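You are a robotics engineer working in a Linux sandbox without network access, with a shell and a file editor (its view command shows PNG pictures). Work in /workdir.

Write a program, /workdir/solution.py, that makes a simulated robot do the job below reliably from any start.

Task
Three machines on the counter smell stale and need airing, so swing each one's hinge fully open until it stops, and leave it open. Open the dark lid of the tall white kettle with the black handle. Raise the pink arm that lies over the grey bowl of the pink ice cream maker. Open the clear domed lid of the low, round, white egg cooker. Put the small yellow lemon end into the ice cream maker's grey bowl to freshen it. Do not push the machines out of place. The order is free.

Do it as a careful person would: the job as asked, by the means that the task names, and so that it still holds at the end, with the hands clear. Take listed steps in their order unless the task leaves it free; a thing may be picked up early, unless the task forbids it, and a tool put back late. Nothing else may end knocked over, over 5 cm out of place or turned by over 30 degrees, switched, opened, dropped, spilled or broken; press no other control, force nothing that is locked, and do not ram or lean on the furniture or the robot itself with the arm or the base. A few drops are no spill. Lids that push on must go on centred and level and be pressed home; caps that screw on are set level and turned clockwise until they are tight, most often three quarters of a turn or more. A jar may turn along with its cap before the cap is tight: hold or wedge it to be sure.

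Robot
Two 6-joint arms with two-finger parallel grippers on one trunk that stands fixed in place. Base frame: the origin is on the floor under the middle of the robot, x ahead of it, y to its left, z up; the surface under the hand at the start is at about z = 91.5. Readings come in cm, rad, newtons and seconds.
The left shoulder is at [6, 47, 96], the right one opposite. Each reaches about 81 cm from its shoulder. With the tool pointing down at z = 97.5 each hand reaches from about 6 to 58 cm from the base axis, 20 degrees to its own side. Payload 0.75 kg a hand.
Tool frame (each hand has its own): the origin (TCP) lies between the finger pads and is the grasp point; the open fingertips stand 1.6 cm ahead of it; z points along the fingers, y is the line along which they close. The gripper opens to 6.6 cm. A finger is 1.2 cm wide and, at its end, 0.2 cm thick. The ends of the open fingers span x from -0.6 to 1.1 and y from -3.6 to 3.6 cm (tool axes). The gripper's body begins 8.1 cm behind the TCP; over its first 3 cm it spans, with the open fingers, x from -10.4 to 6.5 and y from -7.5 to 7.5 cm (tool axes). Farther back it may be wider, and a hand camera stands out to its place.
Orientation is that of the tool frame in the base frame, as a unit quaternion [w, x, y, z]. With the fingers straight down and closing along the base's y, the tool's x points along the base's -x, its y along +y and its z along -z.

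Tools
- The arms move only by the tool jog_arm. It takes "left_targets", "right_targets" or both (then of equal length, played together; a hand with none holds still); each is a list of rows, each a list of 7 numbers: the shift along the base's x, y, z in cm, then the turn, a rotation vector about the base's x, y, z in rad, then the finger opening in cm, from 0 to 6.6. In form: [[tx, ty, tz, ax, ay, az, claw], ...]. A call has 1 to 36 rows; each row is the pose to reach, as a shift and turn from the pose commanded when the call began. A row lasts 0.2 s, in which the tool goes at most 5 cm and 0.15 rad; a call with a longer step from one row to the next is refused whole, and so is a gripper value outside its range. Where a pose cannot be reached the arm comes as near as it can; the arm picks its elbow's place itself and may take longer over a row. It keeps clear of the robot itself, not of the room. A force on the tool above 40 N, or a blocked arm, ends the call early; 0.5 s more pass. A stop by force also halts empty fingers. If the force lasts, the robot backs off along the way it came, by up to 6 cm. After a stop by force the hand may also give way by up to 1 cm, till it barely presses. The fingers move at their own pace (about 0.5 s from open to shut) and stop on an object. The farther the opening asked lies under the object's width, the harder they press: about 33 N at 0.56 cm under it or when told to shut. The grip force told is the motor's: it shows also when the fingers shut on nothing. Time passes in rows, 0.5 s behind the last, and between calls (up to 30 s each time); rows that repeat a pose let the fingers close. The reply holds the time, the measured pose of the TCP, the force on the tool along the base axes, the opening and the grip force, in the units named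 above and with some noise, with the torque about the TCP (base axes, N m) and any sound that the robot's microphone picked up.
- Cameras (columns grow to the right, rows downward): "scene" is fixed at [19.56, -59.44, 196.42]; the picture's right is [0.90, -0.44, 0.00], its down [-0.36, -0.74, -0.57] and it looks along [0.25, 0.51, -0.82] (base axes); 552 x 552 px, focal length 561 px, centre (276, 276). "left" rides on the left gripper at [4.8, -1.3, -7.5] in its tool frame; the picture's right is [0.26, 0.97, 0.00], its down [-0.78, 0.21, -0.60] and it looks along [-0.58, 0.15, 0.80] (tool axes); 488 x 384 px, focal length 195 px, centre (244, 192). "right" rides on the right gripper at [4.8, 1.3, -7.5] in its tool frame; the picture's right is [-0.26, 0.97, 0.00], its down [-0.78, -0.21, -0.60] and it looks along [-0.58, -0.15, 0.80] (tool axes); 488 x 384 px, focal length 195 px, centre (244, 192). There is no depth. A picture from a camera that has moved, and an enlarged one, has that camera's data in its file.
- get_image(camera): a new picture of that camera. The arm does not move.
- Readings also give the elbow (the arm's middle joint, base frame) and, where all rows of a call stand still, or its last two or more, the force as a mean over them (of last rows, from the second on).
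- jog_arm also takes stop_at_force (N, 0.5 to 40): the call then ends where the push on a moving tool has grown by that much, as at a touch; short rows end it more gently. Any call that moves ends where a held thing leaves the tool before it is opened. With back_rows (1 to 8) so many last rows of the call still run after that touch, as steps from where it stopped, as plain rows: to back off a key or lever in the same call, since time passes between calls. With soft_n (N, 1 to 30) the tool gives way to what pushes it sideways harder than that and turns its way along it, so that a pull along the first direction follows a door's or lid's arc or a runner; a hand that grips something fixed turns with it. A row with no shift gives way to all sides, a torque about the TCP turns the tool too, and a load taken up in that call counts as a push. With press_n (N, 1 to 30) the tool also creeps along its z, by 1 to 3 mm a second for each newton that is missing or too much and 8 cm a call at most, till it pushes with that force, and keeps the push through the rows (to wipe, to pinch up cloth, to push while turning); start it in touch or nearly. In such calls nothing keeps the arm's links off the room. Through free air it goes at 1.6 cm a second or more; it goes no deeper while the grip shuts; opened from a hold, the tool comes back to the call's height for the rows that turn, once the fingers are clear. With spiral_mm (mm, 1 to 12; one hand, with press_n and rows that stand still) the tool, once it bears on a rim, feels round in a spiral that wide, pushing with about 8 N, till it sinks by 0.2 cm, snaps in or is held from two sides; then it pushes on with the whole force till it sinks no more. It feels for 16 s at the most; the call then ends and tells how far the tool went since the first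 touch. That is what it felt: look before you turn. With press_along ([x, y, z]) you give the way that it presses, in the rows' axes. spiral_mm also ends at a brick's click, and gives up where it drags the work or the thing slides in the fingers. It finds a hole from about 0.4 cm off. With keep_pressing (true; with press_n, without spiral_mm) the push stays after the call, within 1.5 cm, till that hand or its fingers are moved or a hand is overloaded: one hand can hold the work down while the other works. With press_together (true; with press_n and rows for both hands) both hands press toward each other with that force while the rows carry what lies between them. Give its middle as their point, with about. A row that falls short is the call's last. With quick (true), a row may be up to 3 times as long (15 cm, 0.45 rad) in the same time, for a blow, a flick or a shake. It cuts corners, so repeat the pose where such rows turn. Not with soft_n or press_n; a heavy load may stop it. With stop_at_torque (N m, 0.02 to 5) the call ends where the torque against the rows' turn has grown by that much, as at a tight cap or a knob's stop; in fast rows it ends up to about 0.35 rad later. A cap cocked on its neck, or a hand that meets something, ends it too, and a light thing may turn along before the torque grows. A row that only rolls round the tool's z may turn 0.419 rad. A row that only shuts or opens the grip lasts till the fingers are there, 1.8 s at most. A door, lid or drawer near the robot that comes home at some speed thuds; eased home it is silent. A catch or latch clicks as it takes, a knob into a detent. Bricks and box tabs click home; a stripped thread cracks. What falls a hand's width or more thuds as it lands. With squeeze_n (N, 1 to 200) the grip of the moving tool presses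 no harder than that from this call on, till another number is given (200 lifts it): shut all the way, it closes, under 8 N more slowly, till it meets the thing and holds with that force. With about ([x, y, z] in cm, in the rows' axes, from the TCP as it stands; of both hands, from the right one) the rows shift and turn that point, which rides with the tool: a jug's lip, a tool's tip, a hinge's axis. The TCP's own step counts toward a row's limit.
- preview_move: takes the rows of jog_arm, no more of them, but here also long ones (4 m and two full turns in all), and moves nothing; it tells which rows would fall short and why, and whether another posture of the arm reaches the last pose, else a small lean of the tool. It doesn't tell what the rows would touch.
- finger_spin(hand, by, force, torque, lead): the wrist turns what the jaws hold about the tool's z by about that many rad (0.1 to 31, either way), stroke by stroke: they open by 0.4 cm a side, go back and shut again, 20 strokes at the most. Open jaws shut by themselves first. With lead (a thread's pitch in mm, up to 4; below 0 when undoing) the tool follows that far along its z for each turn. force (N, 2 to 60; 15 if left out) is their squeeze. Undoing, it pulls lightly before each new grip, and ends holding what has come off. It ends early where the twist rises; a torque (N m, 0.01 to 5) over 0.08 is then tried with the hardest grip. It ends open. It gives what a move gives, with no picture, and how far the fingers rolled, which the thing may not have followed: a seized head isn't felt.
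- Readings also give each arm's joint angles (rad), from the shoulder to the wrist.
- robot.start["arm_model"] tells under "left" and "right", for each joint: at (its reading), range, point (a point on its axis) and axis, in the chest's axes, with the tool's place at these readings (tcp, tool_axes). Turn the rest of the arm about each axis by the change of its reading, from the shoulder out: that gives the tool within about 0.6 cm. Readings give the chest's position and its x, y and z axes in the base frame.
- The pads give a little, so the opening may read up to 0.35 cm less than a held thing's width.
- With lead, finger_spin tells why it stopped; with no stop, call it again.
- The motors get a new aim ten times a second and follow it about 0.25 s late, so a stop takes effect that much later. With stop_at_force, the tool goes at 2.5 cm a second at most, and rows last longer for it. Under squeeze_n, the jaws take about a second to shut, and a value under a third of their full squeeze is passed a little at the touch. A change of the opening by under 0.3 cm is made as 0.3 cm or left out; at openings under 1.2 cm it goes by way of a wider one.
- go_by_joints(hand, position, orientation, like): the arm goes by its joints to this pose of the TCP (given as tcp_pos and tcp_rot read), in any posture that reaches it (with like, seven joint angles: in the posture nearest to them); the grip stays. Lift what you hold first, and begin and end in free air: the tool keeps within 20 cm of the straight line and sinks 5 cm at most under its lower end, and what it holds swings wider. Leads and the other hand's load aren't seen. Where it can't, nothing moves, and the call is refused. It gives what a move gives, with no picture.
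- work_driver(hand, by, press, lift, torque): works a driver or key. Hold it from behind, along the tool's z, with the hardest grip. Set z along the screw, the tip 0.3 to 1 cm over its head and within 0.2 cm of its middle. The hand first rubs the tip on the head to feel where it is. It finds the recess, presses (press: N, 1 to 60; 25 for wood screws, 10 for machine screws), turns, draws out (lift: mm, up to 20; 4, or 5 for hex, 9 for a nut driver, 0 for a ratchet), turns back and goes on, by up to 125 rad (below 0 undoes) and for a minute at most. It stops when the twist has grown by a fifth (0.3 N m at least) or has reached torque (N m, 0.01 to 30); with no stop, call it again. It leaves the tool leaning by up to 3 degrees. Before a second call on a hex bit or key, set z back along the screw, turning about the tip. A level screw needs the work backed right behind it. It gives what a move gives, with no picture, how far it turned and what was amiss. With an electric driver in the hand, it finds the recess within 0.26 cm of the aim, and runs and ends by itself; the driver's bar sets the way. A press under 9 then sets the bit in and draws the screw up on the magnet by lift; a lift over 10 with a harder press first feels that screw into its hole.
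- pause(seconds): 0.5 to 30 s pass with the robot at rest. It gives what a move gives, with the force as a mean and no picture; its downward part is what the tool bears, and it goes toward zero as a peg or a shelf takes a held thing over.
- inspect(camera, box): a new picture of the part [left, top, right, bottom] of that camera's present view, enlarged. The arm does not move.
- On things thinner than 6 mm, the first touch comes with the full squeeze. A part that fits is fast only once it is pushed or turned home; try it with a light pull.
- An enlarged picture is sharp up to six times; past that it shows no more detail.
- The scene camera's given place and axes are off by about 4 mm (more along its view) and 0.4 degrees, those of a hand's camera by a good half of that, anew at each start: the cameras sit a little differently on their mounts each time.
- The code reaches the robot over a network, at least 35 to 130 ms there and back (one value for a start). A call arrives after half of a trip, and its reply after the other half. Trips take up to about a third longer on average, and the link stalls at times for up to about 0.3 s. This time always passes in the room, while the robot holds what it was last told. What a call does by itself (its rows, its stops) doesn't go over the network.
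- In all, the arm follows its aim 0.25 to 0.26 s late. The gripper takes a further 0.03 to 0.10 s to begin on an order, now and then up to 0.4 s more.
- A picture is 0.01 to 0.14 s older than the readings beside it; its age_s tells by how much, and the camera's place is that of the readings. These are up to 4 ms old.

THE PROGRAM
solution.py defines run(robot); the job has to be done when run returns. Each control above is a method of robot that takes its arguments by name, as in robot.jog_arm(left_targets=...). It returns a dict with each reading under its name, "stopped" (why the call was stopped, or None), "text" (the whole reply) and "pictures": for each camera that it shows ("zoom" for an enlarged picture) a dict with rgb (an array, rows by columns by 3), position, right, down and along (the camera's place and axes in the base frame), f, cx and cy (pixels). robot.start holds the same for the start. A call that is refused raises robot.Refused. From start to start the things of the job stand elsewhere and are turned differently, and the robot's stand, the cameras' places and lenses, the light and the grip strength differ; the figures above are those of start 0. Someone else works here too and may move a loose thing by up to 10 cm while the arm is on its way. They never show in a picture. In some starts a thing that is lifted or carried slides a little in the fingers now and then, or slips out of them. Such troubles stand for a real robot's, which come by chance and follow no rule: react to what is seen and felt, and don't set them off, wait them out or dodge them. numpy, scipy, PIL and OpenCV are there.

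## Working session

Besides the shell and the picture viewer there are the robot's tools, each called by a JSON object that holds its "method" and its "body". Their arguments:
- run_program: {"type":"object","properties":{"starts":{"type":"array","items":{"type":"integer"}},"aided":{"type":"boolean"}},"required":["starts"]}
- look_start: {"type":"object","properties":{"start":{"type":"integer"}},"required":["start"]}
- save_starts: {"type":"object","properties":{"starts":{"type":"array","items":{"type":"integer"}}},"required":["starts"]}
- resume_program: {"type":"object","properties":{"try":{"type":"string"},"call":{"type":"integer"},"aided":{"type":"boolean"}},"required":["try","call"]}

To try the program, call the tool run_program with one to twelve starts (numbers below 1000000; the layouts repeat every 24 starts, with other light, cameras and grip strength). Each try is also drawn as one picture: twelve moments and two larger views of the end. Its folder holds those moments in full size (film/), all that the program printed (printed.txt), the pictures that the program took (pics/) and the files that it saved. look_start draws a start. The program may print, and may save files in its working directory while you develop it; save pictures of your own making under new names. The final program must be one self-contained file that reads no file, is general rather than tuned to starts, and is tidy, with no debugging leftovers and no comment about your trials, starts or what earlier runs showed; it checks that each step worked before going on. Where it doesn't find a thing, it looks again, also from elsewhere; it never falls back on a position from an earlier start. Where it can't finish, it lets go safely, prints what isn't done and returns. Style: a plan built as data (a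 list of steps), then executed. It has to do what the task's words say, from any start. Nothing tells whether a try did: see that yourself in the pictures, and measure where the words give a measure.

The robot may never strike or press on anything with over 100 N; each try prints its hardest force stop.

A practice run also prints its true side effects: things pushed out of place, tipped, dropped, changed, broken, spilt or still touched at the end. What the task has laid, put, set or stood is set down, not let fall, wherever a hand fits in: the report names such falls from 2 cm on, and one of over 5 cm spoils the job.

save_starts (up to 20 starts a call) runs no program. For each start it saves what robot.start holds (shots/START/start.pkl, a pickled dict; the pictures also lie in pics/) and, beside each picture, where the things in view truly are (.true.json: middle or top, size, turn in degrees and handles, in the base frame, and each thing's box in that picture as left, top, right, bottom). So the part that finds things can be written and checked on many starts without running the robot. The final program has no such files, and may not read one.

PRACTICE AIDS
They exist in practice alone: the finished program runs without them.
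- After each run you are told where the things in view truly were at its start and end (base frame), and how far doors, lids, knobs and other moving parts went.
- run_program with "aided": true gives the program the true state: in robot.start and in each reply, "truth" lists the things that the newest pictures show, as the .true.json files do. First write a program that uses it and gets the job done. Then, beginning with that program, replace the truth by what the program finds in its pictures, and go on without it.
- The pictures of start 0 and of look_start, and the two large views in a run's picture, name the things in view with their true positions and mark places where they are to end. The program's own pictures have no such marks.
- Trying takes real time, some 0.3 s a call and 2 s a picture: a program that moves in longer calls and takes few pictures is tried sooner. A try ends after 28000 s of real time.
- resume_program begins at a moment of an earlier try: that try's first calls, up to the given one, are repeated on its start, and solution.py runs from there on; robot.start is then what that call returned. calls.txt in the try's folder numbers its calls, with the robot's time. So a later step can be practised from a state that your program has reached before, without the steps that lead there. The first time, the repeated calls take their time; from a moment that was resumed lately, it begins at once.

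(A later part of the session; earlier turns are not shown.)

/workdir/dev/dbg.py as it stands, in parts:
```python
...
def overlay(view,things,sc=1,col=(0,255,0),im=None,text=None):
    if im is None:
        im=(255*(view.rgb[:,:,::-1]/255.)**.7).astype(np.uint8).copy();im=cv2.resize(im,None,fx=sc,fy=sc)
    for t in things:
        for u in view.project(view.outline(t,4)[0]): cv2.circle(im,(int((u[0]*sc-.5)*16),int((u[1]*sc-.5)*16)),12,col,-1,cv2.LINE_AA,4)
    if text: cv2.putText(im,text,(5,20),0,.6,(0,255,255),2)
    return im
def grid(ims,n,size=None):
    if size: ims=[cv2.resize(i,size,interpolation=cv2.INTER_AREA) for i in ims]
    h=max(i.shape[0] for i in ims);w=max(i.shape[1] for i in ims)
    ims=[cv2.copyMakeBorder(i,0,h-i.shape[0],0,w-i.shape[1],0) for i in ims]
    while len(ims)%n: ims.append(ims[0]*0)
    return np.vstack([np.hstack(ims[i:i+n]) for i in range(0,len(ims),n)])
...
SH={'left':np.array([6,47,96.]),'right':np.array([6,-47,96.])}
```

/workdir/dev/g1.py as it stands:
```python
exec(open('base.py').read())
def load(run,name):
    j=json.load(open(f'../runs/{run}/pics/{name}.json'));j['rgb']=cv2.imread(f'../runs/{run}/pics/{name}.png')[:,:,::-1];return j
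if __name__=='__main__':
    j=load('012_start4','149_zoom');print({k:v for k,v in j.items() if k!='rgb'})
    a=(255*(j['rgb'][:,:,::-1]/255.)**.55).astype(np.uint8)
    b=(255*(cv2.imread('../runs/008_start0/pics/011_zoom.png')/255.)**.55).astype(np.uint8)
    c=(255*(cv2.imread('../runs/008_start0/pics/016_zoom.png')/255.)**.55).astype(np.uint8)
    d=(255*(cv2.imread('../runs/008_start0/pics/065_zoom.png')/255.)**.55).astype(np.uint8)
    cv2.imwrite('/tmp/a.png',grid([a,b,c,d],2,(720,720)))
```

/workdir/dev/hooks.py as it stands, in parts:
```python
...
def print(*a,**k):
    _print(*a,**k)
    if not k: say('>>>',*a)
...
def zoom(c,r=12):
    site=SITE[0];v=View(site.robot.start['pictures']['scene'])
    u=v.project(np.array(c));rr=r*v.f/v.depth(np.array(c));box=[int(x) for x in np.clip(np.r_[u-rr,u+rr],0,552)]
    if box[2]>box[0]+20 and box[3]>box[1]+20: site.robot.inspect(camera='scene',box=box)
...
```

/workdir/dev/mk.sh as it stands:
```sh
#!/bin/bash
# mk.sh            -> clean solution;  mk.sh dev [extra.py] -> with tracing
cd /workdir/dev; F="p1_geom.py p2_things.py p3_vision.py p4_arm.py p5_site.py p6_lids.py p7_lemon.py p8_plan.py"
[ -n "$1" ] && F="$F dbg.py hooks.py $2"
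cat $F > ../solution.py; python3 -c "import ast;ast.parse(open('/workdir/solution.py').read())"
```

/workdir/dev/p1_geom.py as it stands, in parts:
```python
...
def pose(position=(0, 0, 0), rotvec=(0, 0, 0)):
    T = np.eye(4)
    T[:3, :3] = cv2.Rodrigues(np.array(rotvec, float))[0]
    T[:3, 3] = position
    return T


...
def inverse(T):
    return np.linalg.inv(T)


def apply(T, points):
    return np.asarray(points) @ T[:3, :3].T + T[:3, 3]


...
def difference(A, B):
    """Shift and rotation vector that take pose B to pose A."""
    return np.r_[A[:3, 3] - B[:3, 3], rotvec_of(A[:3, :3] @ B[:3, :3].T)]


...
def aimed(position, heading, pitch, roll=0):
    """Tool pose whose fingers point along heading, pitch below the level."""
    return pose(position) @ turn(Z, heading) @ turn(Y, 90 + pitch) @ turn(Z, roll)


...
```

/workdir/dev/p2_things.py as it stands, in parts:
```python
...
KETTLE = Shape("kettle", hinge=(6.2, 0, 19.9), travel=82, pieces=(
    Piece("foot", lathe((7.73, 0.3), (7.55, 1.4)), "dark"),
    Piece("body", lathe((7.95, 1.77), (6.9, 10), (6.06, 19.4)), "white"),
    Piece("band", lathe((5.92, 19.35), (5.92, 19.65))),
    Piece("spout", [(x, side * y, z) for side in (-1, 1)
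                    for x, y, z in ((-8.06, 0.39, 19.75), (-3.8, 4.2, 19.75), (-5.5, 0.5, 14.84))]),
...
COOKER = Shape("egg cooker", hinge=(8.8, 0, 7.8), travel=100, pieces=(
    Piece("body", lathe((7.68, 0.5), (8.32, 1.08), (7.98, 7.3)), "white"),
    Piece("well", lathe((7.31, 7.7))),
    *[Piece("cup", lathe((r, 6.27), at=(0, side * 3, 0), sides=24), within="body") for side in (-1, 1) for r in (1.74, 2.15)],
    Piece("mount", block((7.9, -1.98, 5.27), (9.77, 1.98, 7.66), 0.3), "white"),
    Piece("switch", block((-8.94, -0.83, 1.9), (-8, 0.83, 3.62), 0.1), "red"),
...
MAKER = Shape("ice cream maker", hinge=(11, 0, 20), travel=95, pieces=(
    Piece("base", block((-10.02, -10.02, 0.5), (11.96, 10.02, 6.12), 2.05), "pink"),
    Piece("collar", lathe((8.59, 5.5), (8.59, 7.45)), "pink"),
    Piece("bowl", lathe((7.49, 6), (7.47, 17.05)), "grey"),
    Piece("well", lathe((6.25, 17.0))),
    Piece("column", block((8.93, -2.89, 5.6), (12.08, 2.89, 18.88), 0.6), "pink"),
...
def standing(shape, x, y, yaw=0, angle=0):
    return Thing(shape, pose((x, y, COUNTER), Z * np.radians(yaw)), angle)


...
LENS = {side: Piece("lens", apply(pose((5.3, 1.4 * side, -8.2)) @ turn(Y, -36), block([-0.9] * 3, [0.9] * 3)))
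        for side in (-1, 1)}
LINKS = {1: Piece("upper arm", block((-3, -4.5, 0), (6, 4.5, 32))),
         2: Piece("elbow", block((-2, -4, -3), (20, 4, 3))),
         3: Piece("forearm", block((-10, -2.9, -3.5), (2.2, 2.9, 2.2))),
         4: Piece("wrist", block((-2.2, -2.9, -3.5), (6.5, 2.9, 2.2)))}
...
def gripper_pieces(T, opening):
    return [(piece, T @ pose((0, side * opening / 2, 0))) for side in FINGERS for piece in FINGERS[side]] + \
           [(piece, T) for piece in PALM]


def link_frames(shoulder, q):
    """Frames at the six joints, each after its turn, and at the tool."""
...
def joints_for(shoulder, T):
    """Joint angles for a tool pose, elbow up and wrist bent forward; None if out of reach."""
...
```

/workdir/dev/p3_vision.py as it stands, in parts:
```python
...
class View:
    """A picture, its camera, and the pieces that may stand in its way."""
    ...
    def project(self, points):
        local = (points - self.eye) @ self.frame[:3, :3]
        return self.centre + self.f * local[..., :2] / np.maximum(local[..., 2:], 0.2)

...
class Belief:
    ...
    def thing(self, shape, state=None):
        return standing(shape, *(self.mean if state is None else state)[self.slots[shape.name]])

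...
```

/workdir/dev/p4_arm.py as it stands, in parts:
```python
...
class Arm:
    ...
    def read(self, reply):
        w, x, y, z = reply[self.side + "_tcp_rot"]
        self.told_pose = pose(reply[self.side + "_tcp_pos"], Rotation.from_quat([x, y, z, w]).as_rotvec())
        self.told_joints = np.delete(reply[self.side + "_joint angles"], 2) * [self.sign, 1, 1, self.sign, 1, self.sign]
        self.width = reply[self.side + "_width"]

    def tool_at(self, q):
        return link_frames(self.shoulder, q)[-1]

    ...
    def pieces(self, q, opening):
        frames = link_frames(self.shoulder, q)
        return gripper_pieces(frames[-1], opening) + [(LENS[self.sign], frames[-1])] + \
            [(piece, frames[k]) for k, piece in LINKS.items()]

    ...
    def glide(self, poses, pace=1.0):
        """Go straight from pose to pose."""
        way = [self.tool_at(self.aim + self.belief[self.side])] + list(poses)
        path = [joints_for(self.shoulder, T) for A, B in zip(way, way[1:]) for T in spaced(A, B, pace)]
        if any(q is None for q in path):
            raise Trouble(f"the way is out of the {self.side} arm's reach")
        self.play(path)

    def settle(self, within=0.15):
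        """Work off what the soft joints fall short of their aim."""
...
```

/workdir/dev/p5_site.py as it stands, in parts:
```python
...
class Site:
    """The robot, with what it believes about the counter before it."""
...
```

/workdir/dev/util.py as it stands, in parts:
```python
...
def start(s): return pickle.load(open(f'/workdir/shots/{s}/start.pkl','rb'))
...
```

```bash
cd /workdir && cat runs/012*/calls.txt | cut -c1-150 | tail -62; cat dev/g2.py; cat dev/zs.py; cat dev/design.py; cat dev/base.py
```

```text
74 189.0 s jog_arm
75 189.2 s get_image
76 191.5 s jog_arm
77 191.7 s get_image
78 194.3 s jog_arm
79 195.4 s jog_arm
80 195.5 s get_image
81 197.9 s jog_arm
82 199.0 s jog_arm
83 199.1 s get_image
84 200.4 s jog_arm
85 202.5 s jog_arm
86 205.9 s jog_arm
87 207.3 s jog_arm
88 207.5 s inspect
89 211.1 s jog_arm
90 212.1 s jog_arm
91 214.7 s jog_arm
92 217.2 s jog_arm
93 219.1 s jog_arm
94 219.2 s get_image
95 221.6 s jog_arm
96 221.7 s get_image
97 224.8 s jog_arm
98 225.8 s jog_arm
99 225.9 s get_image
100 228.4 s jog_arm
101 229.4 s jog_arm
102 229.5 s get_image
103 230.9 s jog_arm
104 232.9 s jog_arm
105 233.9 s jog_arm
106 237.3 s jog_arm
107 238.8 s jog_arm
108 238.9 s inspect
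109 242.1 s jog_arm
110 245.3 s jog_arm
111 247.7 s jog_arm
112 247.8 s get_image
113 252.8 s jog_arm
114 253.8 s jog_arm
115 254.8 s jog_arm
116 255.8 s jog_arm
117 257.9 s jog_arm
118 258.9 s jog_arm
119 259.9 s jog_arm
120 260.9 s jog_arm
121 261.1 s inspect
122 262.5 s jog_arm
123 269.1 s jog_arm
124 270.2 s jog_arm
125 272.0 s jog_arm
126 272.1 s get_image
127 274.6 s jog_arm
128 281.2 s jog_arm
129 281.3 s get_image
130 286.1 s jog_arm
131 286.2 s get_image
132 291.9 s jog_arm
133 295.0 s jog_arm
134 295.1 s get_image
135 300.3 s jog_arm
exec(open('g1.py').read().split('if __name__')[0])
L=pickle.load(open('../runs/012_start4/log.pkl','rb'));e=L[23];x=e['after'];sl=e['slots']
ims=[]
for nm,T,w in(('149_zoom',aimed((54.22,-37.06,103.83),-30,78,180),3.63),('135_zoom',aimed((34.78,-31.77,93.14),-30,90,180),3.84)):
    v=View(load('012_start4',nm));c=x[sl['scene']];v.frame=v.told_frame@pose(c[:3],c[3:])
    m=standing(MAKER,*x[sl['ice cream maker']]);im=overlay(v,[m],1.5)
    for p,F in gripper_pieces(T,w)+[(LENS[1],T)]:
        h=cv2.convexHull((v.project(apply(F,p.corners))*1.5).astype(np.int32));cv2.polylines(im,[h],True,(0,0,255) if p.name in('finger','slide') else (255,255,0),1)
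    ims.append(im)
cv2.imwrite('/tmp/a.png',grid(ims,2))
import cv2,numpy as np,glob,sys
F=sorted(glob.glob(f'/workdir/runs/{sys.argv[1]}/pics/*.png'))
F=[f for f in F if any(k in f for k in sys.argv[2].split(','))];F=eval('F[%s]'%sys.argv[3]) if len(sys.argv)>3 else F
n=int(sys.argv[4]) if len(sys.argv)>4 else 4;S=1520//n
ims=[]
for f in F:
    i=cv2.imread(f);i=(255*(cv2.resize(i,(S,S*i.shape[0]//i.shape[1]),interpolation=cv2.INTER_AREA)/255.)**.65).astype(np.uint8);cv2.putText(i,f.split('/')[-1][:-4],(3,15),0,.5,(0,255,255),1);ims.append(i)
h=max(i.shape[0] for i in ims);ims=[cv2.copyMakeBorder(i,0,h-i.shape[0],0,0,0) for i in ims]
while len(ims)%n: ims.append(ims[0]*0)
cv2.imwrite('/tmp/a.png',np.vstack([np.hstack(ims[i:i+n]) for i in range(0,len(ims),n)]))
exec(open('base.py').read())
import itertools
def skin(piece,gap=.7):
    h=ConvexHull(piece.corners);out=[]
    for a,b,c in piece.corners[h.simplices]:
        n=int(max(np.linalg.norm(a-b),np.linalg.norm(a-c),np.linalg.norm(b-c))/gap)+1
        out+=[a+(b-a)*i/n+(c-a)*j/n for i in range(n+1) for j in range(n+1-i)]
    out=np.array(out);return out[np.unique((out/gap*1.5).round(),axis=0,return_index=True)[1]]
WRIST=Piece('wrist',block((-3.2,-3.2,-23.5),(3.2,3.2,-14)))
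SK={id(p):skin(p) for p in [*FINGERS[1],*FINGERS[-1],*PALM,*LENS.values(),WRIST]}
def cloud(T,w,side,fingers=True,body=True,back=0):
    L=[]
    for p,F in gripper_pieces(T,w)+[(LENS[1 if side=='right' else -1],T),(WRIST,T)]:
        if (p.name=='finger' and fingers) or (p.name!='finger' and body):
            s=SK[id(p)];L.append(apply(F,s[s[:,2]<=1.61-back]))
    return np.vstack(L)
HOOD=Piece('hood',[(x,y,z) for y in(14.7,25.4) for x,z in((49.9,111),(49.9,112),(55.3,119.3),(68,119.3),(68,111))])
POP=Piece('pop',lathe((7,91.5),(7,112),at=(62,20,0)))
EXTRA=[(HOOD,np.eye(4)),(POP,np.eye(4)),(Piece('cab',block((58,-99,145),(90,3,200))),np.eye(4)),(Piece('eggs',block((28.5,-65.5,90),(42.5,-48.8,97))),np.eye(4)),(Piece('counter',block((27,-99,80),(90,99,91.5))),np.eye(4))]
DISC=Piece('blade',lathe((1.75,7.75),(3.56,10.2),(3.56,12.5)),swings=True)
def dist(P,placed,skip=()):
    best=(99,'')
    for p,T in placed:
        if p.flat or p.name in skip: continue
        Q=apply(inverse(T),P);near=np.linalg.norm(Q-p.centre,axis=1)<p.radius+4
        if not near.any(): continue
        Q=Q[near]
        if p.name=='blade' and DISC_ON: p=DISC
        d=p.distance(Q)
        if p.clear:
            r=np.hypot(Q[:,0],Q[:,1]);z=Q[:,2]-7.7
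            d=np.where(z<0,np.hypot(r-7.9,z),abs(np.hypot(r,z*7.95/8.4)-7.95))-.1
        if p.name=='bowl':
            r=np.hypot(Q[:,0],Q[:,1]);d=np.maximum(abs(r-6.9)-.6,Q[:,2]-17)
        best=min(best,(round(float(d.min()),2),p.name))
    return best
DISC_ON=True
def arm_ok(side,T):
    q=joints_for(SH[side],T);r=np.linalg.norm(T[:3,3]-20*T[:3,2]-SH[side])
    return r,(0 if q is None else np.degrees(q[4])),q
TH=true_things(0)
def others(t,ang={}): return EXTRA+[x for o in TH if o is not t for x in replace(o,angle=ang.get(o.shape.name,0)).placed()]
exec(''.join(open('/workdir/dev/'+f).read() for f in('p1_geom.py','p2_things.py','p3_vision.py','dbg.py')))
MACHINES=(KETTLE,COOKER,MAKER)
def new_belief(s,dev=(.02,.02,.2,.01)):
    b=Belief()
    for side in('left','right'):
        b.reset(side,np.radians([2,1.5,1.5,4,3,4]));b.reset(side+' camera',[.2]*3+[.005]*3)
    b.reset('jitter',[.08]*3+[.004]*3)
    for t,yaw in zip(true_things(s),(-90,0,0)): b.reset(t.shape.name,dev,[*t.frame[:2,3],yaw,0])
    return b
def hand_camera(b,view,side,q):
    S=SH[side];T=link_frames(S,q)[-1];mount=inverse(T)@view.told_frame
    def cam(x):
        e=x[b.slots[side+' camera']]+x[b.slots['jitter']]
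        return link_frames(S,q+x[b.slots[side]])[-1]@mount@pose(e[:3],e[3:])
    return cam
```

```bash
cd /workdir/dev && ls -lt | head -30; cat e6.py | head -60; ls ../runs/012_start4 ../runs/012_start4/film; ls ../runs/012_start4/pics | grep png | tr '\n' ' '
```

```text
total 396
-rw-r--r-- 1 agent agent   712 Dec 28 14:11 g2.py
-rw-r--r-- 1 agent agent   680 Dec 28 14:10 g1.py
-rw-r--r-- 1 agent agent    10 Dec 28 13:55 z.py
-rwxr-xr-x 1 agent agent   338 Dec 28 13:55 mk.sh
-rw-r--r-- 1 agent agent  4390 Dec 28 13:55 hooks.py
-rw-r--r-- 1 agent agent  6965 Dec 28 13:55 p2_things.py
-rw-r--r-- 1 agent agent  4556 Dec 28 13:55 p1_geom.py
-rw-r--r-- 1 agent agent  2588 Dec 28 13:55 p8_plan.py
-rw-r--r-- 1 agent agent  7448 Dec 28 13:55 p7_lemon.py
-rw-r--r-- 1 agent agent  4808 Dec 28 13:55 p6_lids.py
-rw-r--r-- 1 agent agent  8473 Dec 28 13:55 p5_site.py
-rw-r--r-- 1 agent agent  5460 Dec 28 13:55 p4_arm.py
-rw-r--r-- 1 agent agent 13084 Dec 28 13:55 p3_vision.py
drwxr-xr-x 2 agent agent  4096 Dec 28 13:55 old
-rw-r--r-- 1 agent agent   991 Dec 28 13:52 s2.py
-rw-r--r-- 1 agent agent   742 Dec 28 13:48 s1.py
-rw-r--r-- 1 agent agent  1592 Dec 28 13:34 e6.py
-rw-r--r-- 1 agent agent   715 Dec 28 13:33 zs.py
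-rw-r--r-- 1 agent agent  1470 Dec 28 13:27 e5.py
-rw-r--r-- 1 agent agent     5 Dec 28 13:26 log.pkl
-rw-r--r-- 1 agent agent   439 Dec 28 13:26 dry2.py
-rw-r--r-- 1 agent agent   586 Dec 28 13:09 dry.py
-rw-r--r-- 1 agent agent  1273 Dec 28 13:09 fake.py
-rw-r--r-- 1 agent agent   322 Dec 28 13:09 e4.py
-rw-r--r-- 1 agent agent   516 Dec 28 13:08 t10.py
-rw-r--r-- 1 agent agent  1490 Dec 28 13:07 d7.py
-rw-r--r-- 1 agent agent  1264 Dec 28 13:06 t9.py
-rw-r--r-- 1 agent agent  1516 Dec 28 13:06 d6.py
-rw-r--r-- 1 agent agent   834 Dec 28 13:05 d5.py
def tip_pose(thing,p,pitch,heading=15):
    return thing.frame@aimed(np.add(p,(0,.7,0)),heading,pitch,-90)@pose((-.3,-WIDE/2,-1.6))
def run(robot):
    import traceback
    site=aided_site(robot);arm=site.arms[0];shape=KETTLE
    def nt(tag,z=True):
        if z: zoom(site,[42,13,110],13)
        d=apply(inverse(t.frame),[apply(T,(.3,WIDE/2,1.6)) for T in(arm.pose,arm.tool_at(arm.aim+site.belief[arm.side]))])
        print('  ',tag,'tip',d[0],'err',d[0]-d[1],tr('kettle') if z else '',*[l for l in site.robot.last['text'].split('\n') if 'sound' in l or 'click' in l])
    try:
        site.inspect(arm,shape)
        P=56;TIP=(-3.9,0,17.9);FUL=(-6,0,19.75)
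        for off in((0,0,0),(.5,0,0),(-.6,0,0),(0,0,.6),(0,0,-.5),(0,.7,0),(0,-.7,0)):
            print('off',off)
            t=site.belief.thing(shape)
            site.travel(arm,backed(tip_pose(t,TIP,P),6))
            site.absorb(site.hand_view(arm),shape);t=site.belief.thing(shape)
            def lever(a): return tip_pose(t,apply(turn(Y,-a,FUL),TIP)+off,P-a)
            arm.glide([backed(lever(0),3.5)]);arm.settle()
            arm.glide([lever(0)],.5);nt('in',0)
            arm.glide([lever(a) for a in(8,16,24)],.4);nt('lever 24')
            arm.glide([lever(a) for a in(32,40,48)],.4);nt('lever 48')
            arm.glide([lever(30),lever(10),backed(lever(5),4)],1);nt('out')
            up=tip_pose(t,(-3,-.7,23),56)
            arm.glide([up,tip_pose(t,(-3.2,-.7,19.2),56),up],.8);nt('shut')
            site.belief.loosen('kettle',[.3,.3,2,0])
    except Trouble: traceback.print_exc(file=sys.stdout)
    dump()
../runs/012_start4:
calls.txt
film
film.png
log.pkl
pics
printed.txt
solution.py
trace.txt

../runs/012_start4/film:
00_0s.png
01_23s.png
02_47s.png
03_67s.png
04_84s.png
05_105s.png
06_118s.png
07_145s.png
08_178s.png
09_211s.png
10_253s.png
11_300s.png
000_left.png 000_right.png 000_scene.png 001_scene.png 004_left.png 007_left.png 018_left.png 022_right.png 025_right.png 033_zoom.png 037_zoom.png 042_right.png 045_right.png 062_right.png 065_right.png 067_right.png 072_zoom.png 075_zoom.png 079_right.png 082_right.png 094_right.png 098_right.png 100_right.png 103_right.png 106_right.png 112_zoom.png 119_right.png 121_right.png 125_right.png 128_right.png 135_zoom.png 139_right.png 149_zoom.png 155_right.png 158_right.png 161_right.png 164_left.png 
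```

```bash
cd /workdir/dev && cat > mkres.py <<'EOF'
# mkres.py RUN N  -> res.py : restores the site of a run at its look N
import pickle,sys,numpy as np
L=pickle.load(open(f'/workdir/runs/{sys.argv[1]}/log.pkl','rb'));e=L[int(sys.argv[2])]
st=pickle.load(open('/workdir/shots/0/start.pkl','rb'))
x=e.get('after',e['mean']);sc=L[0]['p']
open('res.py','w').write(f'''
def restored(robot):
    robot.start.setdefault("arm_model",{ {s:{'point':np.array(st['arm_model'][s]['point']).tolist()} for s in('left','right')} })
    robot.start.setdefault("chest position",[0,0,96])
    robot.start.setdefault("pictures",{{}})["scene"]=dict(rgb=np.zeros((552,552,3)),**{ {k:np.array(v).tolist() for k,v in sc.items() if k in('position','right','down','along','f','cx','cy')} })
    site=Site(robot);b=site.belief
    b.mean=np.array({x.tolist()});b.spread=np.array({e['spread'].tolist()});b.slots={{k:np.array(v) for k,v in { {k:v.tolist() for k,v in e['slots'].items()} }.items()}}
    site.found=[KETTLE,COOKER,MAKER];site.confirmed=list(site.found)
    return site
''')
EOF
python3 mkres.py 012_start4 22 && cat > e7.py <<'EOF'
def run(robot):
    import traceback
    site=restored(robot);arm=site.arms[1];arm.opening=0;arm.parked=False
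    F=site.belief.thing(MAKER).frame
    def nt(tag):
        a=site.robot.last;d=difference(arm.pose,arm.tool_at(arm.aim+site.belief[arm.side]))
        print(tag,apply(inverse(F),arm.pose[:3,3]),'err',d[:3],np.degrees(d[3:]),'dq',np.degrees(arm.told_joints-arm.aim),'F',a['right_contact_force'],a['right_torque'],'w',arm.width)
    def P(x,z,pitch,y=0,h=-30): return F@aimed((x,y,z),h,pitch,180)
    try:
        arm.glide([P(-.5,20,43),P(.2,16,58)],.8);arm.settle();nt('16')
        for z,p in((14,66),(13,69),(12.5,71),(12,73),(11.5,74.5),(11,76)):
            arm.glide([P(.2,z,p)],.4);nt(z)
        site.robot.get_image(camera='right');zoom(arm.pose[:3,3]+(0,0,6),12)
        l=site.arms[0]
    except Trouble: traceback.print_exc(file=sys.stdout)
EOF
./mk.sh dev "res.py e7.py"; python3 - <<'EOF'
import json
for t in json.load(open('/workdir/shots/4/pics/000_scene.true.json')) if 0 else []: print(t)
import glob;print(glob.glob('/workdir/shots/4/*'),glob.glob('/workdir/shots/4/pics/*'))
EOF
```

```text
['/workdir/shots/4/start.pkl', '/workdir/shots/4/pics'] ['/workdir/shots/4/pics/000_scene.png', '/workdir/shots/4/pics/000_left.json', '/workdir/shots/4/pics/000_left.png', '/workdir/shots/4/pics/000_scene.json', '/workdir/shots/4/pics/000_scene.true.json', '/workdir/shots/4/pics/000_right.true.json', '/workdir/shots/4/pics/000_right.png', '/workdir/shots/4/pics/000_left.true.json', '/workdir/shots/4/pics/000_right.json']
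```

{"method": "resume_program", "body": {"try": "012_start4", "call": 112, "aided": true}}

```text
start 4: the program ran to its end; ended at 263 s after 12 calls; force stops 1, the hardest at 40 N; side effects: scrap is still touched; picture: runs/013_start4/film.png
truly, at the start (base frame, cm): kettle lid middle [42.3, 12.2, 111.4], turned to -0.0 degrees (shut 0.0, open 82.0); ice cream maker arm middle [57.5, -38.0, 112.1], turned to -0.0 degrees (shut 0.0, open 95.0); egg cooker lid middle [41.9, -11.0, 104.7], turned to -0.0 degrees (shut 0.0, open 100.0); lemon end middle [34.7, -32.5, 92.6], turned 21.0 degrees; freezer bowl middle [52.1, -38.0, 103.0], turned -90.0 degrees; brown egg middle [32.0, -52.1, 94.1], turned 57.0 degrees; brown egg middle [38.4, -52.1, 94.1], turned 57.0 degrees; brown egg middle [32.0, -57.3, 94.1], turned 57.0 degrees; carrot end middle [36.0, 37.5, 93.5], turned 90.0 degrees; ice cream maker switch middle [43.6, -43.2, 94.9], turned to -0.0 degrees (shut 0.0, open 18.0); brown egg middle [38.4, -57.3, 94.1], turned 57.0 degrees; egg tray middle [35.5, -57.0, 92.6], turned 90.0 degrees; scrap dish middle [36.0, 35.5, 93.3], turned 90.0 degrees; brown egg middle [32.0, -62.5, 94.1], turned 57.0 degrees; brown egg middle [38.4, -62.5, 94.1], turned 57.0 degrees; ice cream dasher middle [54.0, -38.0, 103.5], turned to 0.0 degrees (shut 0.0, open 360.0)
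truly, at the end (base frame, cm): kettle lid middle [42.3, 7.1, 117.1], turned to 81.9 degrees (shut 0.0, open 82.0); ice cream maker arm middle [66.3, -38.0, 118.9], turned to 95.0 degrees (shut 0.0, open 95.0); egg cooker lid middle [57.7, -11.1, 107.1], turned to 100.0 degrees (shut 0.0, open 100.0); lemon end middle [54.7, -37.9, 102.1], turned -2.0 degrees; freezer bowl middle [52.1, -38.0, 103.0], turned -90.0 degrees; ice cream maker middle [55.0, -38.0, 101.0], turned -90.0 degrees; ice cream maker switch middle [43.6, -43.2, 94.9], turned to -0.0 degrees (shut 0.0, open 18.0); ice cream dasher middle [58.0, -38.0, 123.2], turned to 0.0 degrees (shut 0.0, open 360.0); brown egg middle [38.4, -52.1, 94.1], turned 57.0 degrees; ice cream maker cord middle [78.7, -35.8, 97.7]; carrot end middle [36.0, 37.5, 93.5], turned 90.0 degrees; brown egg middle [38.4, -57.3, 94.1], turned 57.0 degrees; brown egg middle [32.0, -52.1, 94.1], turned 57.0 degrees; scrap dish middle [36.0, 35.5, 93.3], turned 90.0 degrees; egg tray middle [35.5, -57.0, 92.6], turned 90.0 degrees; brown egg middle [38.4, -62.5, 94.1], turned 57.0 degrees
truly, parts that move: kettle lid turns from 0 (shut) to 82 (open) degrees: -0 at the start, -0 to 82 on the way, 81.9 at the end; ice cream maker arm turns from 0 (shut) to 95 (open) degrees: -0 at the start, -0 to 95 on the way, 95 at the end; egg cooker lid turns from 0 (shut) to 100 (open) degrees: -0 at the start, -0 to 100 on the way, 100 at the end; ice cream maker switch turns from 0 (shut) to 18 (open) degrees: -0 at the start, -0 to -0 on the way, -0 at the end; ice cream dasher turns from 0 (shut) to 360 (open) degrees: 0 at the start, 0 to 0 on the way, 0 at the end; popcorn popper hood turns from 0 (shut) to 95 (open) degrees: -0 at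 the start, -0 to -0 on the way, -0 at the end; popcorn popper switch turns from 0 (shut) to 18 (open) degrees: -0 at the start, -0 to -0 on the way, -0 at the end; kettle switch turns from 0 (shut) to 14 (open) degrees: -0 at the start, -0 to -0 on the way, 0 at the end
16 [ 0.1  -0.2  15.68] err [-0.1  -0.2  -0.32] [-0.35  0.73 -0.46] dq [-0.1   0.28  0.06 -0.11  0.57  0.13] F [1.9, 0.4, -7.9] [0.24, -0.27, 0.22] w 3.63
14 [ 0.09 -0.02 14.46] err [-0.11 -0.02  0.46] [-0.   -0.45 -0.33] dq [ 0.12 -0.44 -0.13 -0.26  0.28  0.4 ] F [-15.2, -4.6, -6.3] [-0.02, -0.25, 0.04] w 3.63
13 [ 0.18 -0.02 13.55] err [-0.02 -0.02  0.55] [-0.1  -0.45 -0.08] dq [ 0.09 -0.31 -0.49 -0.25  0.44  0.05] F [-16.9, -4.9, -7.6] [0.06, -0.4, 0.09] w 3.63
12.5 [ 0.12 -0.09 13.09] err [-0.08 -0.09  0.59] [ 0.22 -0.56 -0.06] dq [-0.09 -0.63 -0.11  0.07  0.13 -0.07] F [-15.2, -4.7, -6.1] [0.04, -0.35, 0.09] w 3.63
12 [ 0.13 -0.11 12.55] err [-0.07 -0.11  0.55] [ 0.09 -0.3  -0.1 ] dq [-0.11 -0.41 -0.39  0.03  0.47 -0.12] F [-14.8, -3.8, -5.5] [-0.04, -0.32, 0.04] w 3.63
11.5 [ 0.16 -0.15 12.12] err [-0.03 -0.15  0.62] [ 0.2  -0.6  -0.19] dq [-0.17 -0.59 -0.22  0.04  0.18 -0.02] F [-10.1, -1.7, -1.6] [-0.1, 0.0, -0.04] w 3.63
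11 [ 0.12 -0.05 11.59] err [-0.08 -0.05  0.59] [-0.14 -0.47 -0.43] dq [ 0.11 -0.45 -0.37 -0.34  0.49  0.48] F [-10.6, -2.8, -3.1] [-0.03, -0.32, 0.02] w 3.63
```

```bash
cd /workdir/dev && cat > e7.py <<'EOF'
def run(robot):
    import traceback
    site=restored(robot);arm=site.arms[1];arm.opening=0;arm.parked=False
    F=site.belief.thing(MAKER).frame
    def nt(tag):
        a=site.robot.last;d=difference(arm.pose,arm.tool_at(arm.aim+site.belief[arm.side]))
        print(tag,apply(inverse(F),arm.pose[:3,3]),'err',d[:3],np.degrees(d[3:]),'dq',np.degrees(arm.told_joints-arm.aim),'trim',np.degrees(arm.trim).round(1),'F',a['right_contact_force'],'w',arm.width)
    def P(x,z,pitch,y=0,h=-30): return F@aimed((x,y,z),h,pitch,180)
    try:
        arm.glide([P(-.5,20,43),P(.2,16,58)],.8);nt('16')
        for z,p in((12.5,71),(12,72.6),(11.5,74.2),(11,75.8),(10.6,77),(10.3,78),(10,79),(9.6,80),(9.2,81)):
            arm.glide([P(.3,z,p)],.4);nt(z)
            if difference(arm.pose,P(.3,z,p))[2]>.9: break
        site.robot.get_image(camera='right');zoom(arm.pose[:3,3]+(0,0,8),14)
    except Trouble: traceback.print_exc(file=sys.stdout)
EOF
./mk.sh dev "res.py e7.py"
```

```text
(no output)
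```

{"method": "resume_program", "body": {"try": "012_start4", "call": 112}}

```text
start 4: the program ran to its end; ended at 256 s after 6 calls; force stops 0; side effects: scrap is still touched; picture: runs/014_start4/film.png
truly, at the start (base frame, cm): kettle lid middle [42.3, 12.2, 111.4], turned to -0.0 degrees (shut 0.0, open 82.0); ice cream maker arm middle [57.5, -38.0, 112.1], turned to -0.0 degrees (shut 0.0, open 95.0); egg cooker lid middle [41.9, -11.0, 104.7], turned to -0.0 degrees (shut 0.0, open 100.0); lemon end middle [34.7, -32.5, 92.6], turned 21.0 degrees; freezer bowl middle [52.1, -38.0, 103.0], turned -90.0 degrees; brown egg middle [32.0, -52.1, 94.1], turned 57.0 degrees; brown egg middle [38.4, -52.1, 94.1], turned 57.0 degrees; brown egg middle [32.0, -57.3, 94.1], turned 57.0 degrees; carrot end middle [36.0, 37.5, 93.5], turned 90.0 degrees; ice cream maker switch middle [43.6, -43.2, 94.9], turned to -0.0 degrees (shut 0.0, open 18.0); brown egg middle [38.4, -57.3, 94.1], turned 57.0 degrees; egg tray middle [35.5, -57.0, 92.6], turned 90.0 degrees; scrap dish middle [36.0, 35.5, 93.3], turned 90.0 degrees; brown egg middle [32.0, -62.5, 94.1], turned 57.0 degrees; brown egg middle [38.4, -62.5, 94.1], turned 57.0 degrees; ice cream dasher middle [54.0, -38.0, 103.5], turned to 0.0 degrees (shut 0.0, open 360.0)
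truly, at the end (base frame, cm): kettle lid middle [42.3, 7.1, 117.1], turned to 81.9 degrees (shut 0.0, open 82.0); ice cream maker arm middle [66.3, -38.0, 118.9], turned to 95.0 degrees (shut 0.0, open 95.0); egg cooker lid middle [57.7, -11.1, 107.1], turned to 100.0 degrees (shut 0.0, open 100.0); lemon end middle [55.2, -37.8, 103.2], turned -2.0 degrees; freezer bowl middle [52.1, -38.0, 103.0], turned -90.0 degrees; ice cream maker middle [55.0, -38.0, 101.0], turned -90.0 degrees; ice cream maker switch middle [43.6, -43.2, 94.9], turned to -0.0 degrees (shut 0.0, open 18.0); ice cream dasher middle [58.0, -38.0, 123.2], turned to 0.0 degrees (shut 0.0, open 360.0); brown egg middle [38.4, -52.1, 94.1], turned 57.0 degrees; ice cream maker cord middle [78.7, -35.8, 97.7]; carrot end middle [36.0, 37.5, 93.5], turned 90.0 degrees; brown egg middle [38.4, -57.3, 94.1], turned 57.0 degrees; scrap dish middle [36.0, 35.5, 93.3], turned 90.0 degrees; brown egg middle [32.0, -52.1, 94.1], turned 57.0 degrees; egg tray middle [35.5, -57.0, 92.6], turned 90.0 degrees; egg cooker middle [42.7, -11.0, 95.3], turned -91.0 degrees
truly, parts that move: kettle lid turns from 0 (shut) to 82 (open) degrees: -0 at the start, -0 to 81.9 on the way, 81.9 at the end; ice cream maker arm turns from 0 (shut) to 95 (open) degrees: -0 at the start, -0 to 95 on the way, 95 at the end; egg cooker lid turns from 0 (shut) to 100 (open) degrees: -0 at the start, -0 to 100 on the way, 100 at the end; ice cream maker switch turns from 0 (shut) to 18 (open) degrees: -0 at the start, -0 to -0 on the way, -0 at the end; ice cream dasher turns from 0 (shut) to 360 (open) degrees: 0 at the start, 0 to 0 on the way, 0 at the end
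16 [ 0.57  0.15 16.28] err [0.37 0.15 0.28] [ 0.24 -0.32 -0.29] dq [ 0.01  0.68 -1.43  0.07  0.46  0.13] trim [0. 0. 0. 0. 0. 0.] F [-15.9, -5.7, -7.8] w 3.63
12.5 [ 0.67  0.01 12.92] err [0.37 0.01 0.42] [ 0.18 -0.68 -0.49] dq [-0.06  0.37 -1.24 -0.12  0.27  0.39] trim [0. 0. 0. 0. 0. 0.] F [-17.2, -5.5, -7.1] w 3.63
12 [ 0.65  0.06 12.79] err [0.35 0.06 0.79] [ 0.07 -1.12 -0.37] dq [ 0.09  0.04 -1.38 -0.34  0.34  0.4 ] trim [0. 0. 0. 0. 0. 0.] F [-16.8, -4.6, -2.7] w 3.63
11.5 [ 0.61  0.16 12.66] err [0.31 0.16 1.16] [ 0.3  -1.65 -0.24] dq [ 0.18 -0.42 -1.33 -0.25  0.17  0.39] trim [0. 0. 0. 0. 0. 0.] F [-16.1, -4.6, 0.1] w 3.63
```

```bash
cd /workdir && ls runs/014_start4/pics runs/013_start4/pics | tail -30; python3 - <<'EOF'
import cv2,glob,numpy as np
ims=[]
for r in('013','014'):
    row=[]
    for k in('zoom','right'):
        f=sorted(glob.glob(f'/workdir/runs/{r}_start4/pics/*{k}.png'))[-1];i=cv2.imread(f);i=cv2.resize(i,(i.shape[1]*620//i.shape[0],620));row.append((255*(i/255.)**.6).astype(np.uint8))
    ims.append(np.hstack(row))
w=min(i.shape[1] for i in ims);cv2.imwrite('/tmp/a.png',np.vstack([i[:,:w] for i in ims]))
EOF
```

```text
runs/013_start4/pics:
140_right.json
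140_right.png
152_right.json
152_right.png
153_zoom.json
153_zoom.png

runs/014_start4/pics:
141_right.json
141_right.png
146_right.json
146_right.png
147_zoom.json
147_zoom.png
```

View /tmp/a.png

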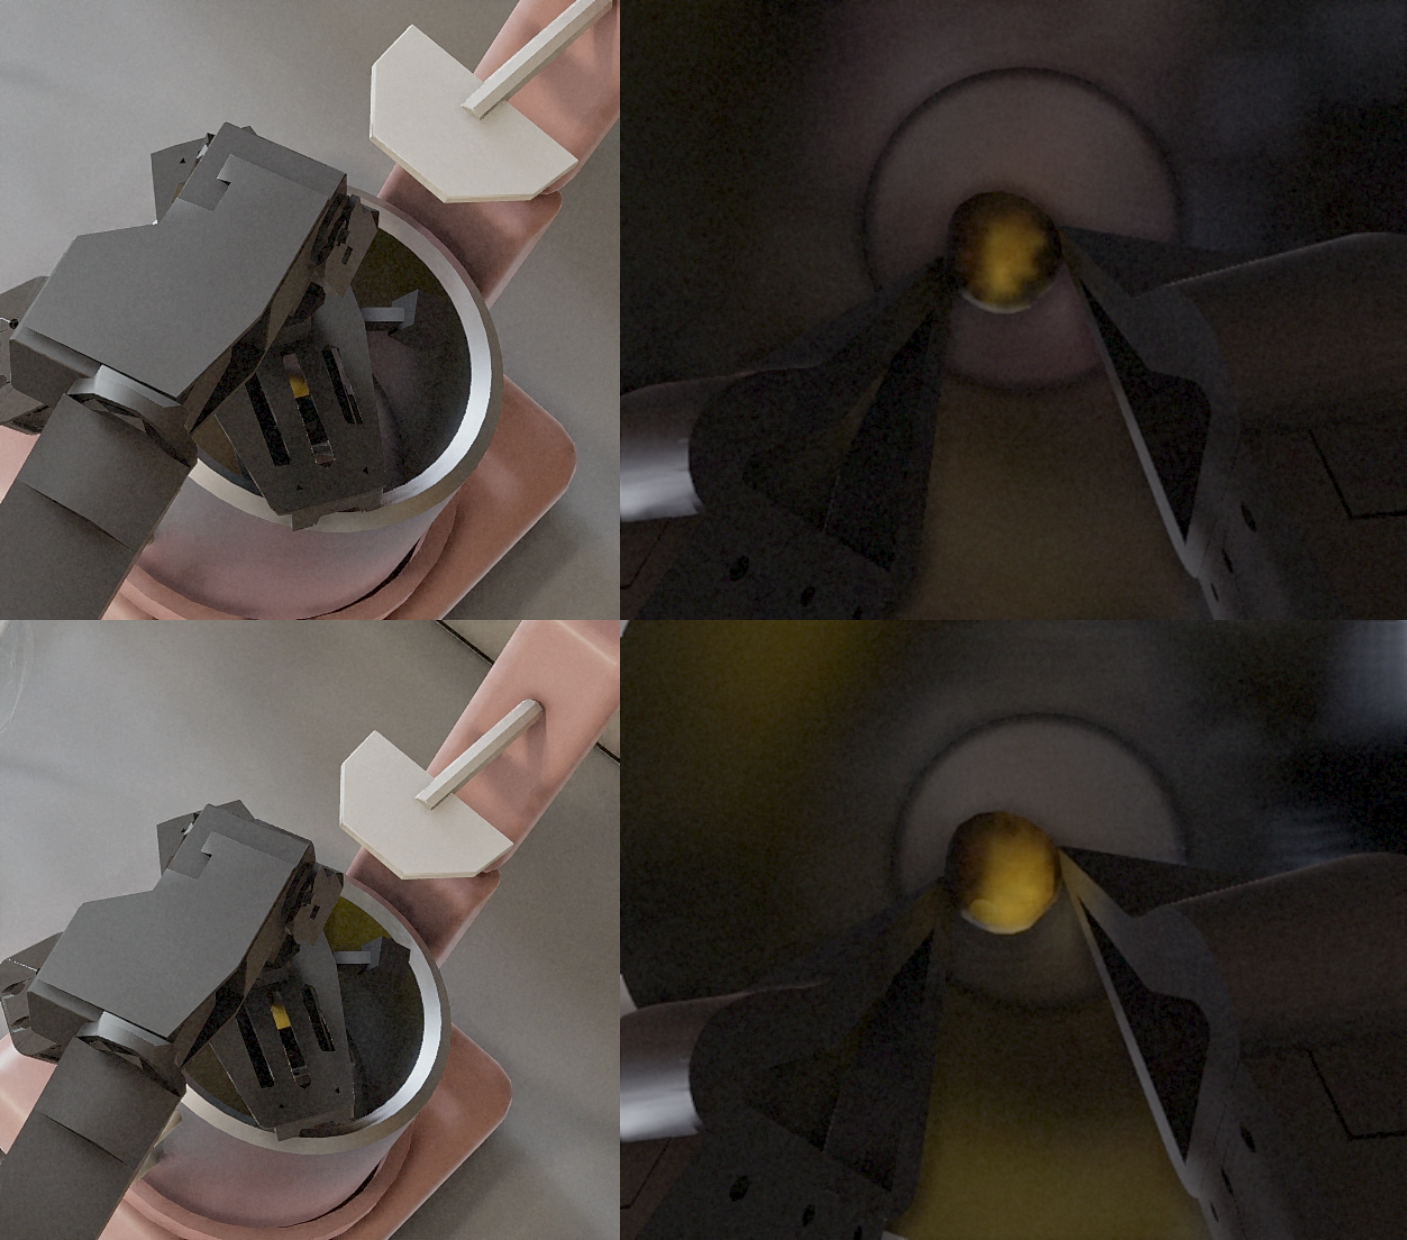

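```bash
cd /workdir/dev && cat > e7.py <<'EOF'
def run(robot):
    import traceback
    site=restored(robot);arm=site.arms[1];arm.opening=0;arm.parked=False
    F=site.belief.thing(MAKER).frame
    def nt(tag):
        a=site.robot.last;d=difference(arm.pose,arm.tool_at(arm.aim+site.belief[arm.side]))
        print(tag,apply(inverse(F),arm.pose[:3,3]),'pitch %.1f'%np.degrees(np.arcsin(-arm.pose[2,2])),'err',d[:3],'dq',np.degrees(arm.told_joints-arm.aim).round(1),'F',a['right_contact_force'],a['right_torque'])
    def P(x,z,pitch,y=0,h=-30): return F@aimed((x,y,z),h,pitch,180)
    try:
        arm.glide([P(-.5,20,43),P(.2,16,58),P(0,14.5,68)],.8)
        for x,y,p in((0,0,74),(-1,0,74),(.8,0,74),(0,1,74),(0,-1,74),(-1,0,82),(0,0,66)):
            arm.glide([P(x-.3,14.5,p,y)],.8)
            for z in(12.5,11.3,10.3,9.5):
                arm.glide([P(x-.3,z,p,y)],.4)
                if difference(arm.pose,P(x,z,p,y))[2]>1.2: break
            nt((x,y,p,z))
            arm.glide([P(x-.3,14.5,p,y)],.8)
    except Trouble: traceback.print_exc(file=sys.stdout)
EOF
./mk.sh dev "res.py e7.py"
```

```text
(no output)
```

{"method": "resume_program", "body": {"try": "012_start4", "call": 112}}

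```text
start 4: the program ran to its end; ended at 307 s after 34 calls; force stops 0; side effects: scrap is still touched; picture: runs/015_start4/film.png
truly, at the start (base frame, cm): kettle lid middle [42.3, 12.2, 111.4], turned to -0.0 degrees (shut 0.0, open 82.0); ice cream maker arm middle [57.5, -38.0, 112.1], turned to -0.0 degrees (shut 0.0, open 95.0); egg cooker lid middle [41.9, -11.0, 104.7], turned to -0.0 degrees (shut 0.0, open 100.0); lemon end middle [34.7, -32.5, 92.6], turned 21.0 degrees; freezer bowl middle [52.1, -38.0, 103.0], turned -90.0 degrees; brown egg middle [32.0, -52.1, 94.1], turned 57.0 degrees; brown egg middle [38.4, -52.1, 94.1], turned 57.0 degrees; brown egg middle [32.0, -57.3, 94.1], turned 57.0 degrees; carrot end middle [36.0, 37.5, 93.5], turned 90.0 degrees; ice cream maker switch middle [43.6, -43.2, 94.9], turned to -0.0 degrees (shut 0.0, open 18.0); brown egg middle [38.4, -57.3, 94.1], turned 57.0 degrees; egg tray middle [35.5, -57.0, 92.6], turned 90.0 degrees; scrap dish middle [36.0, 35.5, 93.3], turned 90.0 degrees; brown egg middle [32.0, -62.5, 94.1], turned 57.0 degrees; brown egg middle [38.4, -62.5, 94.1], turned 57.0 degrees; ice cream dasher middle [54.0, -38.0, 103.5], turned to 0.0 degrees (shut 0.0, open 360.0)
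truly, at the end (base frame, cm): kettle lid middle [42.3, 7.1, 117.1], turned to 81.9 degrees (shut 0.0, open 82.0); ice cream maker arm middle [66.3, -38.0, 118.9], turned to 95.0 degrees (shut 0.0, open 95.0); egg cooker lid middle [57.7, -11.1, 107.1], turned to 100.0 degrees (shut 0.0, open 100.0); lemon end middle [54.6, -37.9, 106.2], turned -1.0 degrees; freezer bowl middle [51.8, -38.0, 103.0], turned -89.0 degrees; ice cream maker middle [55.0, -38.0, 101.0], turned -90.0 degrees; ice cream dasher middle [58.0, -38.0, 123.2], turned to -15.8 degrees (shut 0.0, open 360.0); ice cream maker switch middle [43.6, -43.2, 94.9], turned to -0.0 degrees (shut 0.0, open 18.0); brown egg middle [38.4, -52.1, 94.1], turned 57.0 degrees; carrot end middle [36.0, 37.5, 93.5], turned 90.0 degrees; ice cream maker cord middle [78.7, -35.8, 97.7]; scrap dish middle [36.0, 35.5, 93.3], turned 90.0 degrees; brown egg middle [38.4, -57.3, 94.1], turned 57.0 degrees; brown egg middle [32.0, -52.1, 94.1], turned 57.0 degrees; egg tray middle [35.5, -57.0, 92.6], turned 90.0 degrees; brown egg middle [38.4, -62.5, 94.1], turned 57.0 degrees
truly, parts that move: kettle lid turns from 0 (shut) to 82 (open) degrees: -0 at the start, -0 to 81.9 on the way, 81.9 at the end; ice cream maker arm turns from 0 (shut) to 95 (open) degrees: -0 at the start, -0 to 95 on the way, 95 at the end; egg cooker lid turns from 0 (shut) to 100 (open) degrees: -0 at the start, -0 to 100 on the way, 100 at the end; ice cream maker switch turns from 0 (shut) to 18 (open) degrees: -0 at the start, -0 to -0 on the way, -0 at the end; ice cream dasher turns from 0 (shut) to 360 (open) degrees: 0 at the start, -15.8 to 14.6 on the way, -15.8 at the end
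(0, 0, 74, 11.3) [ 0.2   0.04 12.66] pitch 72.4 err [0.5  0.05 1.36] dq [-0.1 -0.5 -1.5 -0.1 -0.2  1.2] F [15.1, 4.1, 16.9] [0.88, 0.6, -0.1]
(-1, 0, 74, 12.5) [-0.78  0.11 13.72] pitch 72.4 err [0.52 0.12 1.22] dq [ 0.1 -0.2 -1.7 -0.3 -0.1  0.1] F [21.8, 7.0, 16.2] [-0.19, 1.1, -0.09]
(0.8, 0, 74, 9.5) [ 0.96 -0.01 10.74] pitch 72.1 err [ 0.46 -0.01  1.24] dq [ 0.2 -0.5 -1.3 -0.9 -0.1  0.4] F [16.8, 7.7, 20.9] [-0.77, 1.65, -0.44]
(0, 1, 74, 11.3) [ 0.31  0.27 13.21] pitch 71.5 err [ 0.61 -0.73  1.91] dq [-0.7 -1.  -1.6 -0.9 -0.   1.3] F [16.7, -0.3, 16.4] [0.9, 0.55, -0.06]
(0, -1, 74, 9.5) [ 0.3  -0.97 10.71] pitch 71.9 err [0.6  0.03 1.21] dq [ 0.2 -0.4 -1.4 -0.9 -0.3 -0. ] F [15.5, 4.6, 15.9] [-0.4, 1.24, -0.17]
(-1, 0, 82, 9.5) [-0.82  0.09 10.14] pitch 81.1 err [0.48 0.09 0.64] dq [ 0.1  0.2 -1.5 -0.3  0.3  0.5] F [20.6, 6.3, 13.3] [-0.33, 1.17, -0.11]
(0, 0, 66, 11.3) [ 0.2  -0.31 13.26] pitch 63.7 err [ 0.5  -0.3   1.96] dq [-0.3 -1.  -1.7 -0.7  0.1  1.3] F [8.0, 0.4, 17.7] [0.99, 0.54, 0.0]
```

```bash
cd /workdir/dev && cat g1.py; cat > g3.py <<'EOF'
exec(open('g1.py').read().split('if __name__')[0])
L=pickle.load(open('../runs/012_start4/log.pkl','rb'));e=L[23];x=e['after'];sl=e['slots']
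m=standing(MAKER,*x[sl['ice cream maker']][:3],95)
ims=[]
for run,nm,T,w in(('013_start4','153_zoom',m.frame@aimed((.12,-.05,11.59),-30,75.5,180),3.63),('014_start4','147_zoom',m.frame@aimed((.61,.16,12.66),-30,72.6,180),3.63)):
    v=View(load(run,nm));c=x[sl['scene']];v.frame=v.told_frame@pose(c[:3],c[3:])
    sc=760/v.size[0];im=overlay(v,[m],sc);q=joints_for(SH['right'],T);fr=link_frames(SH['right'],q);print(np.degrees(q))
    for p,F in gripper_pieces(T,w)+[(LENS[1],T)]+[(p,fr[k]) for k,p in LINKS.items()]+[(MAKER.pieces[-1],m.lid_frame)]:
        h=cv2.convexHull((v.project(apply(F,p.corners))*sc).astype(np.int32));cv2.polylines(im,[h],True,{'finger':(0,0,255),'slide':(0,0,255),'wrist':(255,0,255),'forearm':(0,160,255)}.get(p.name,(255,255,0)),1)
    u=(v.project(fr[4][:3,3])*sc).astype(int);cv2.circle(im,tuple(u),4,(255,255,255),-1)
    ims.append(im)
cv2.imwrite('/tmp/a.png',grid(ims,2))
EOF
python3 g3.py
```

```text
exec(open('base.py').read())
def load(run,name):
    j=json.load(open(f'../runs/{run}/pics/{name}.json'));j['rgb']=cv2.imread(f'../runs/{run}/pics/{name}.png')[:,:,::-1];return j
if __name__=='__main__':
    j=load('012_start4','149_zoom');print({k:v for k,v in j.items() if k!='rgb'})
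    a=(255*(j['rgb'][:,:,::-1]/255.)**.55).astype(np.uint8)
    b=(255*(cv2.imread('../runs/008_start0/pics/011_zoom.png')/255.)**.55).astype(np.uint8)
    c=(255*(cv2.imread('../runs/008_start0/pics/016_zoom.png')/255.)**.55).astype(np.uint8)
    d=(255*(cv2.imread('../runs/008_start0/pics/065_zoom.png')/255.)**.55).astype(np.uint8)
    cv2.imwrite('/tmp/a.png',grid([a,b,c,d],2,(720,720)))
[  15.48   19.     70.91  -10.41   79.93 -133.82]
[  16.45   18.7    69.86  -12.69   79.46 -132.75]
```

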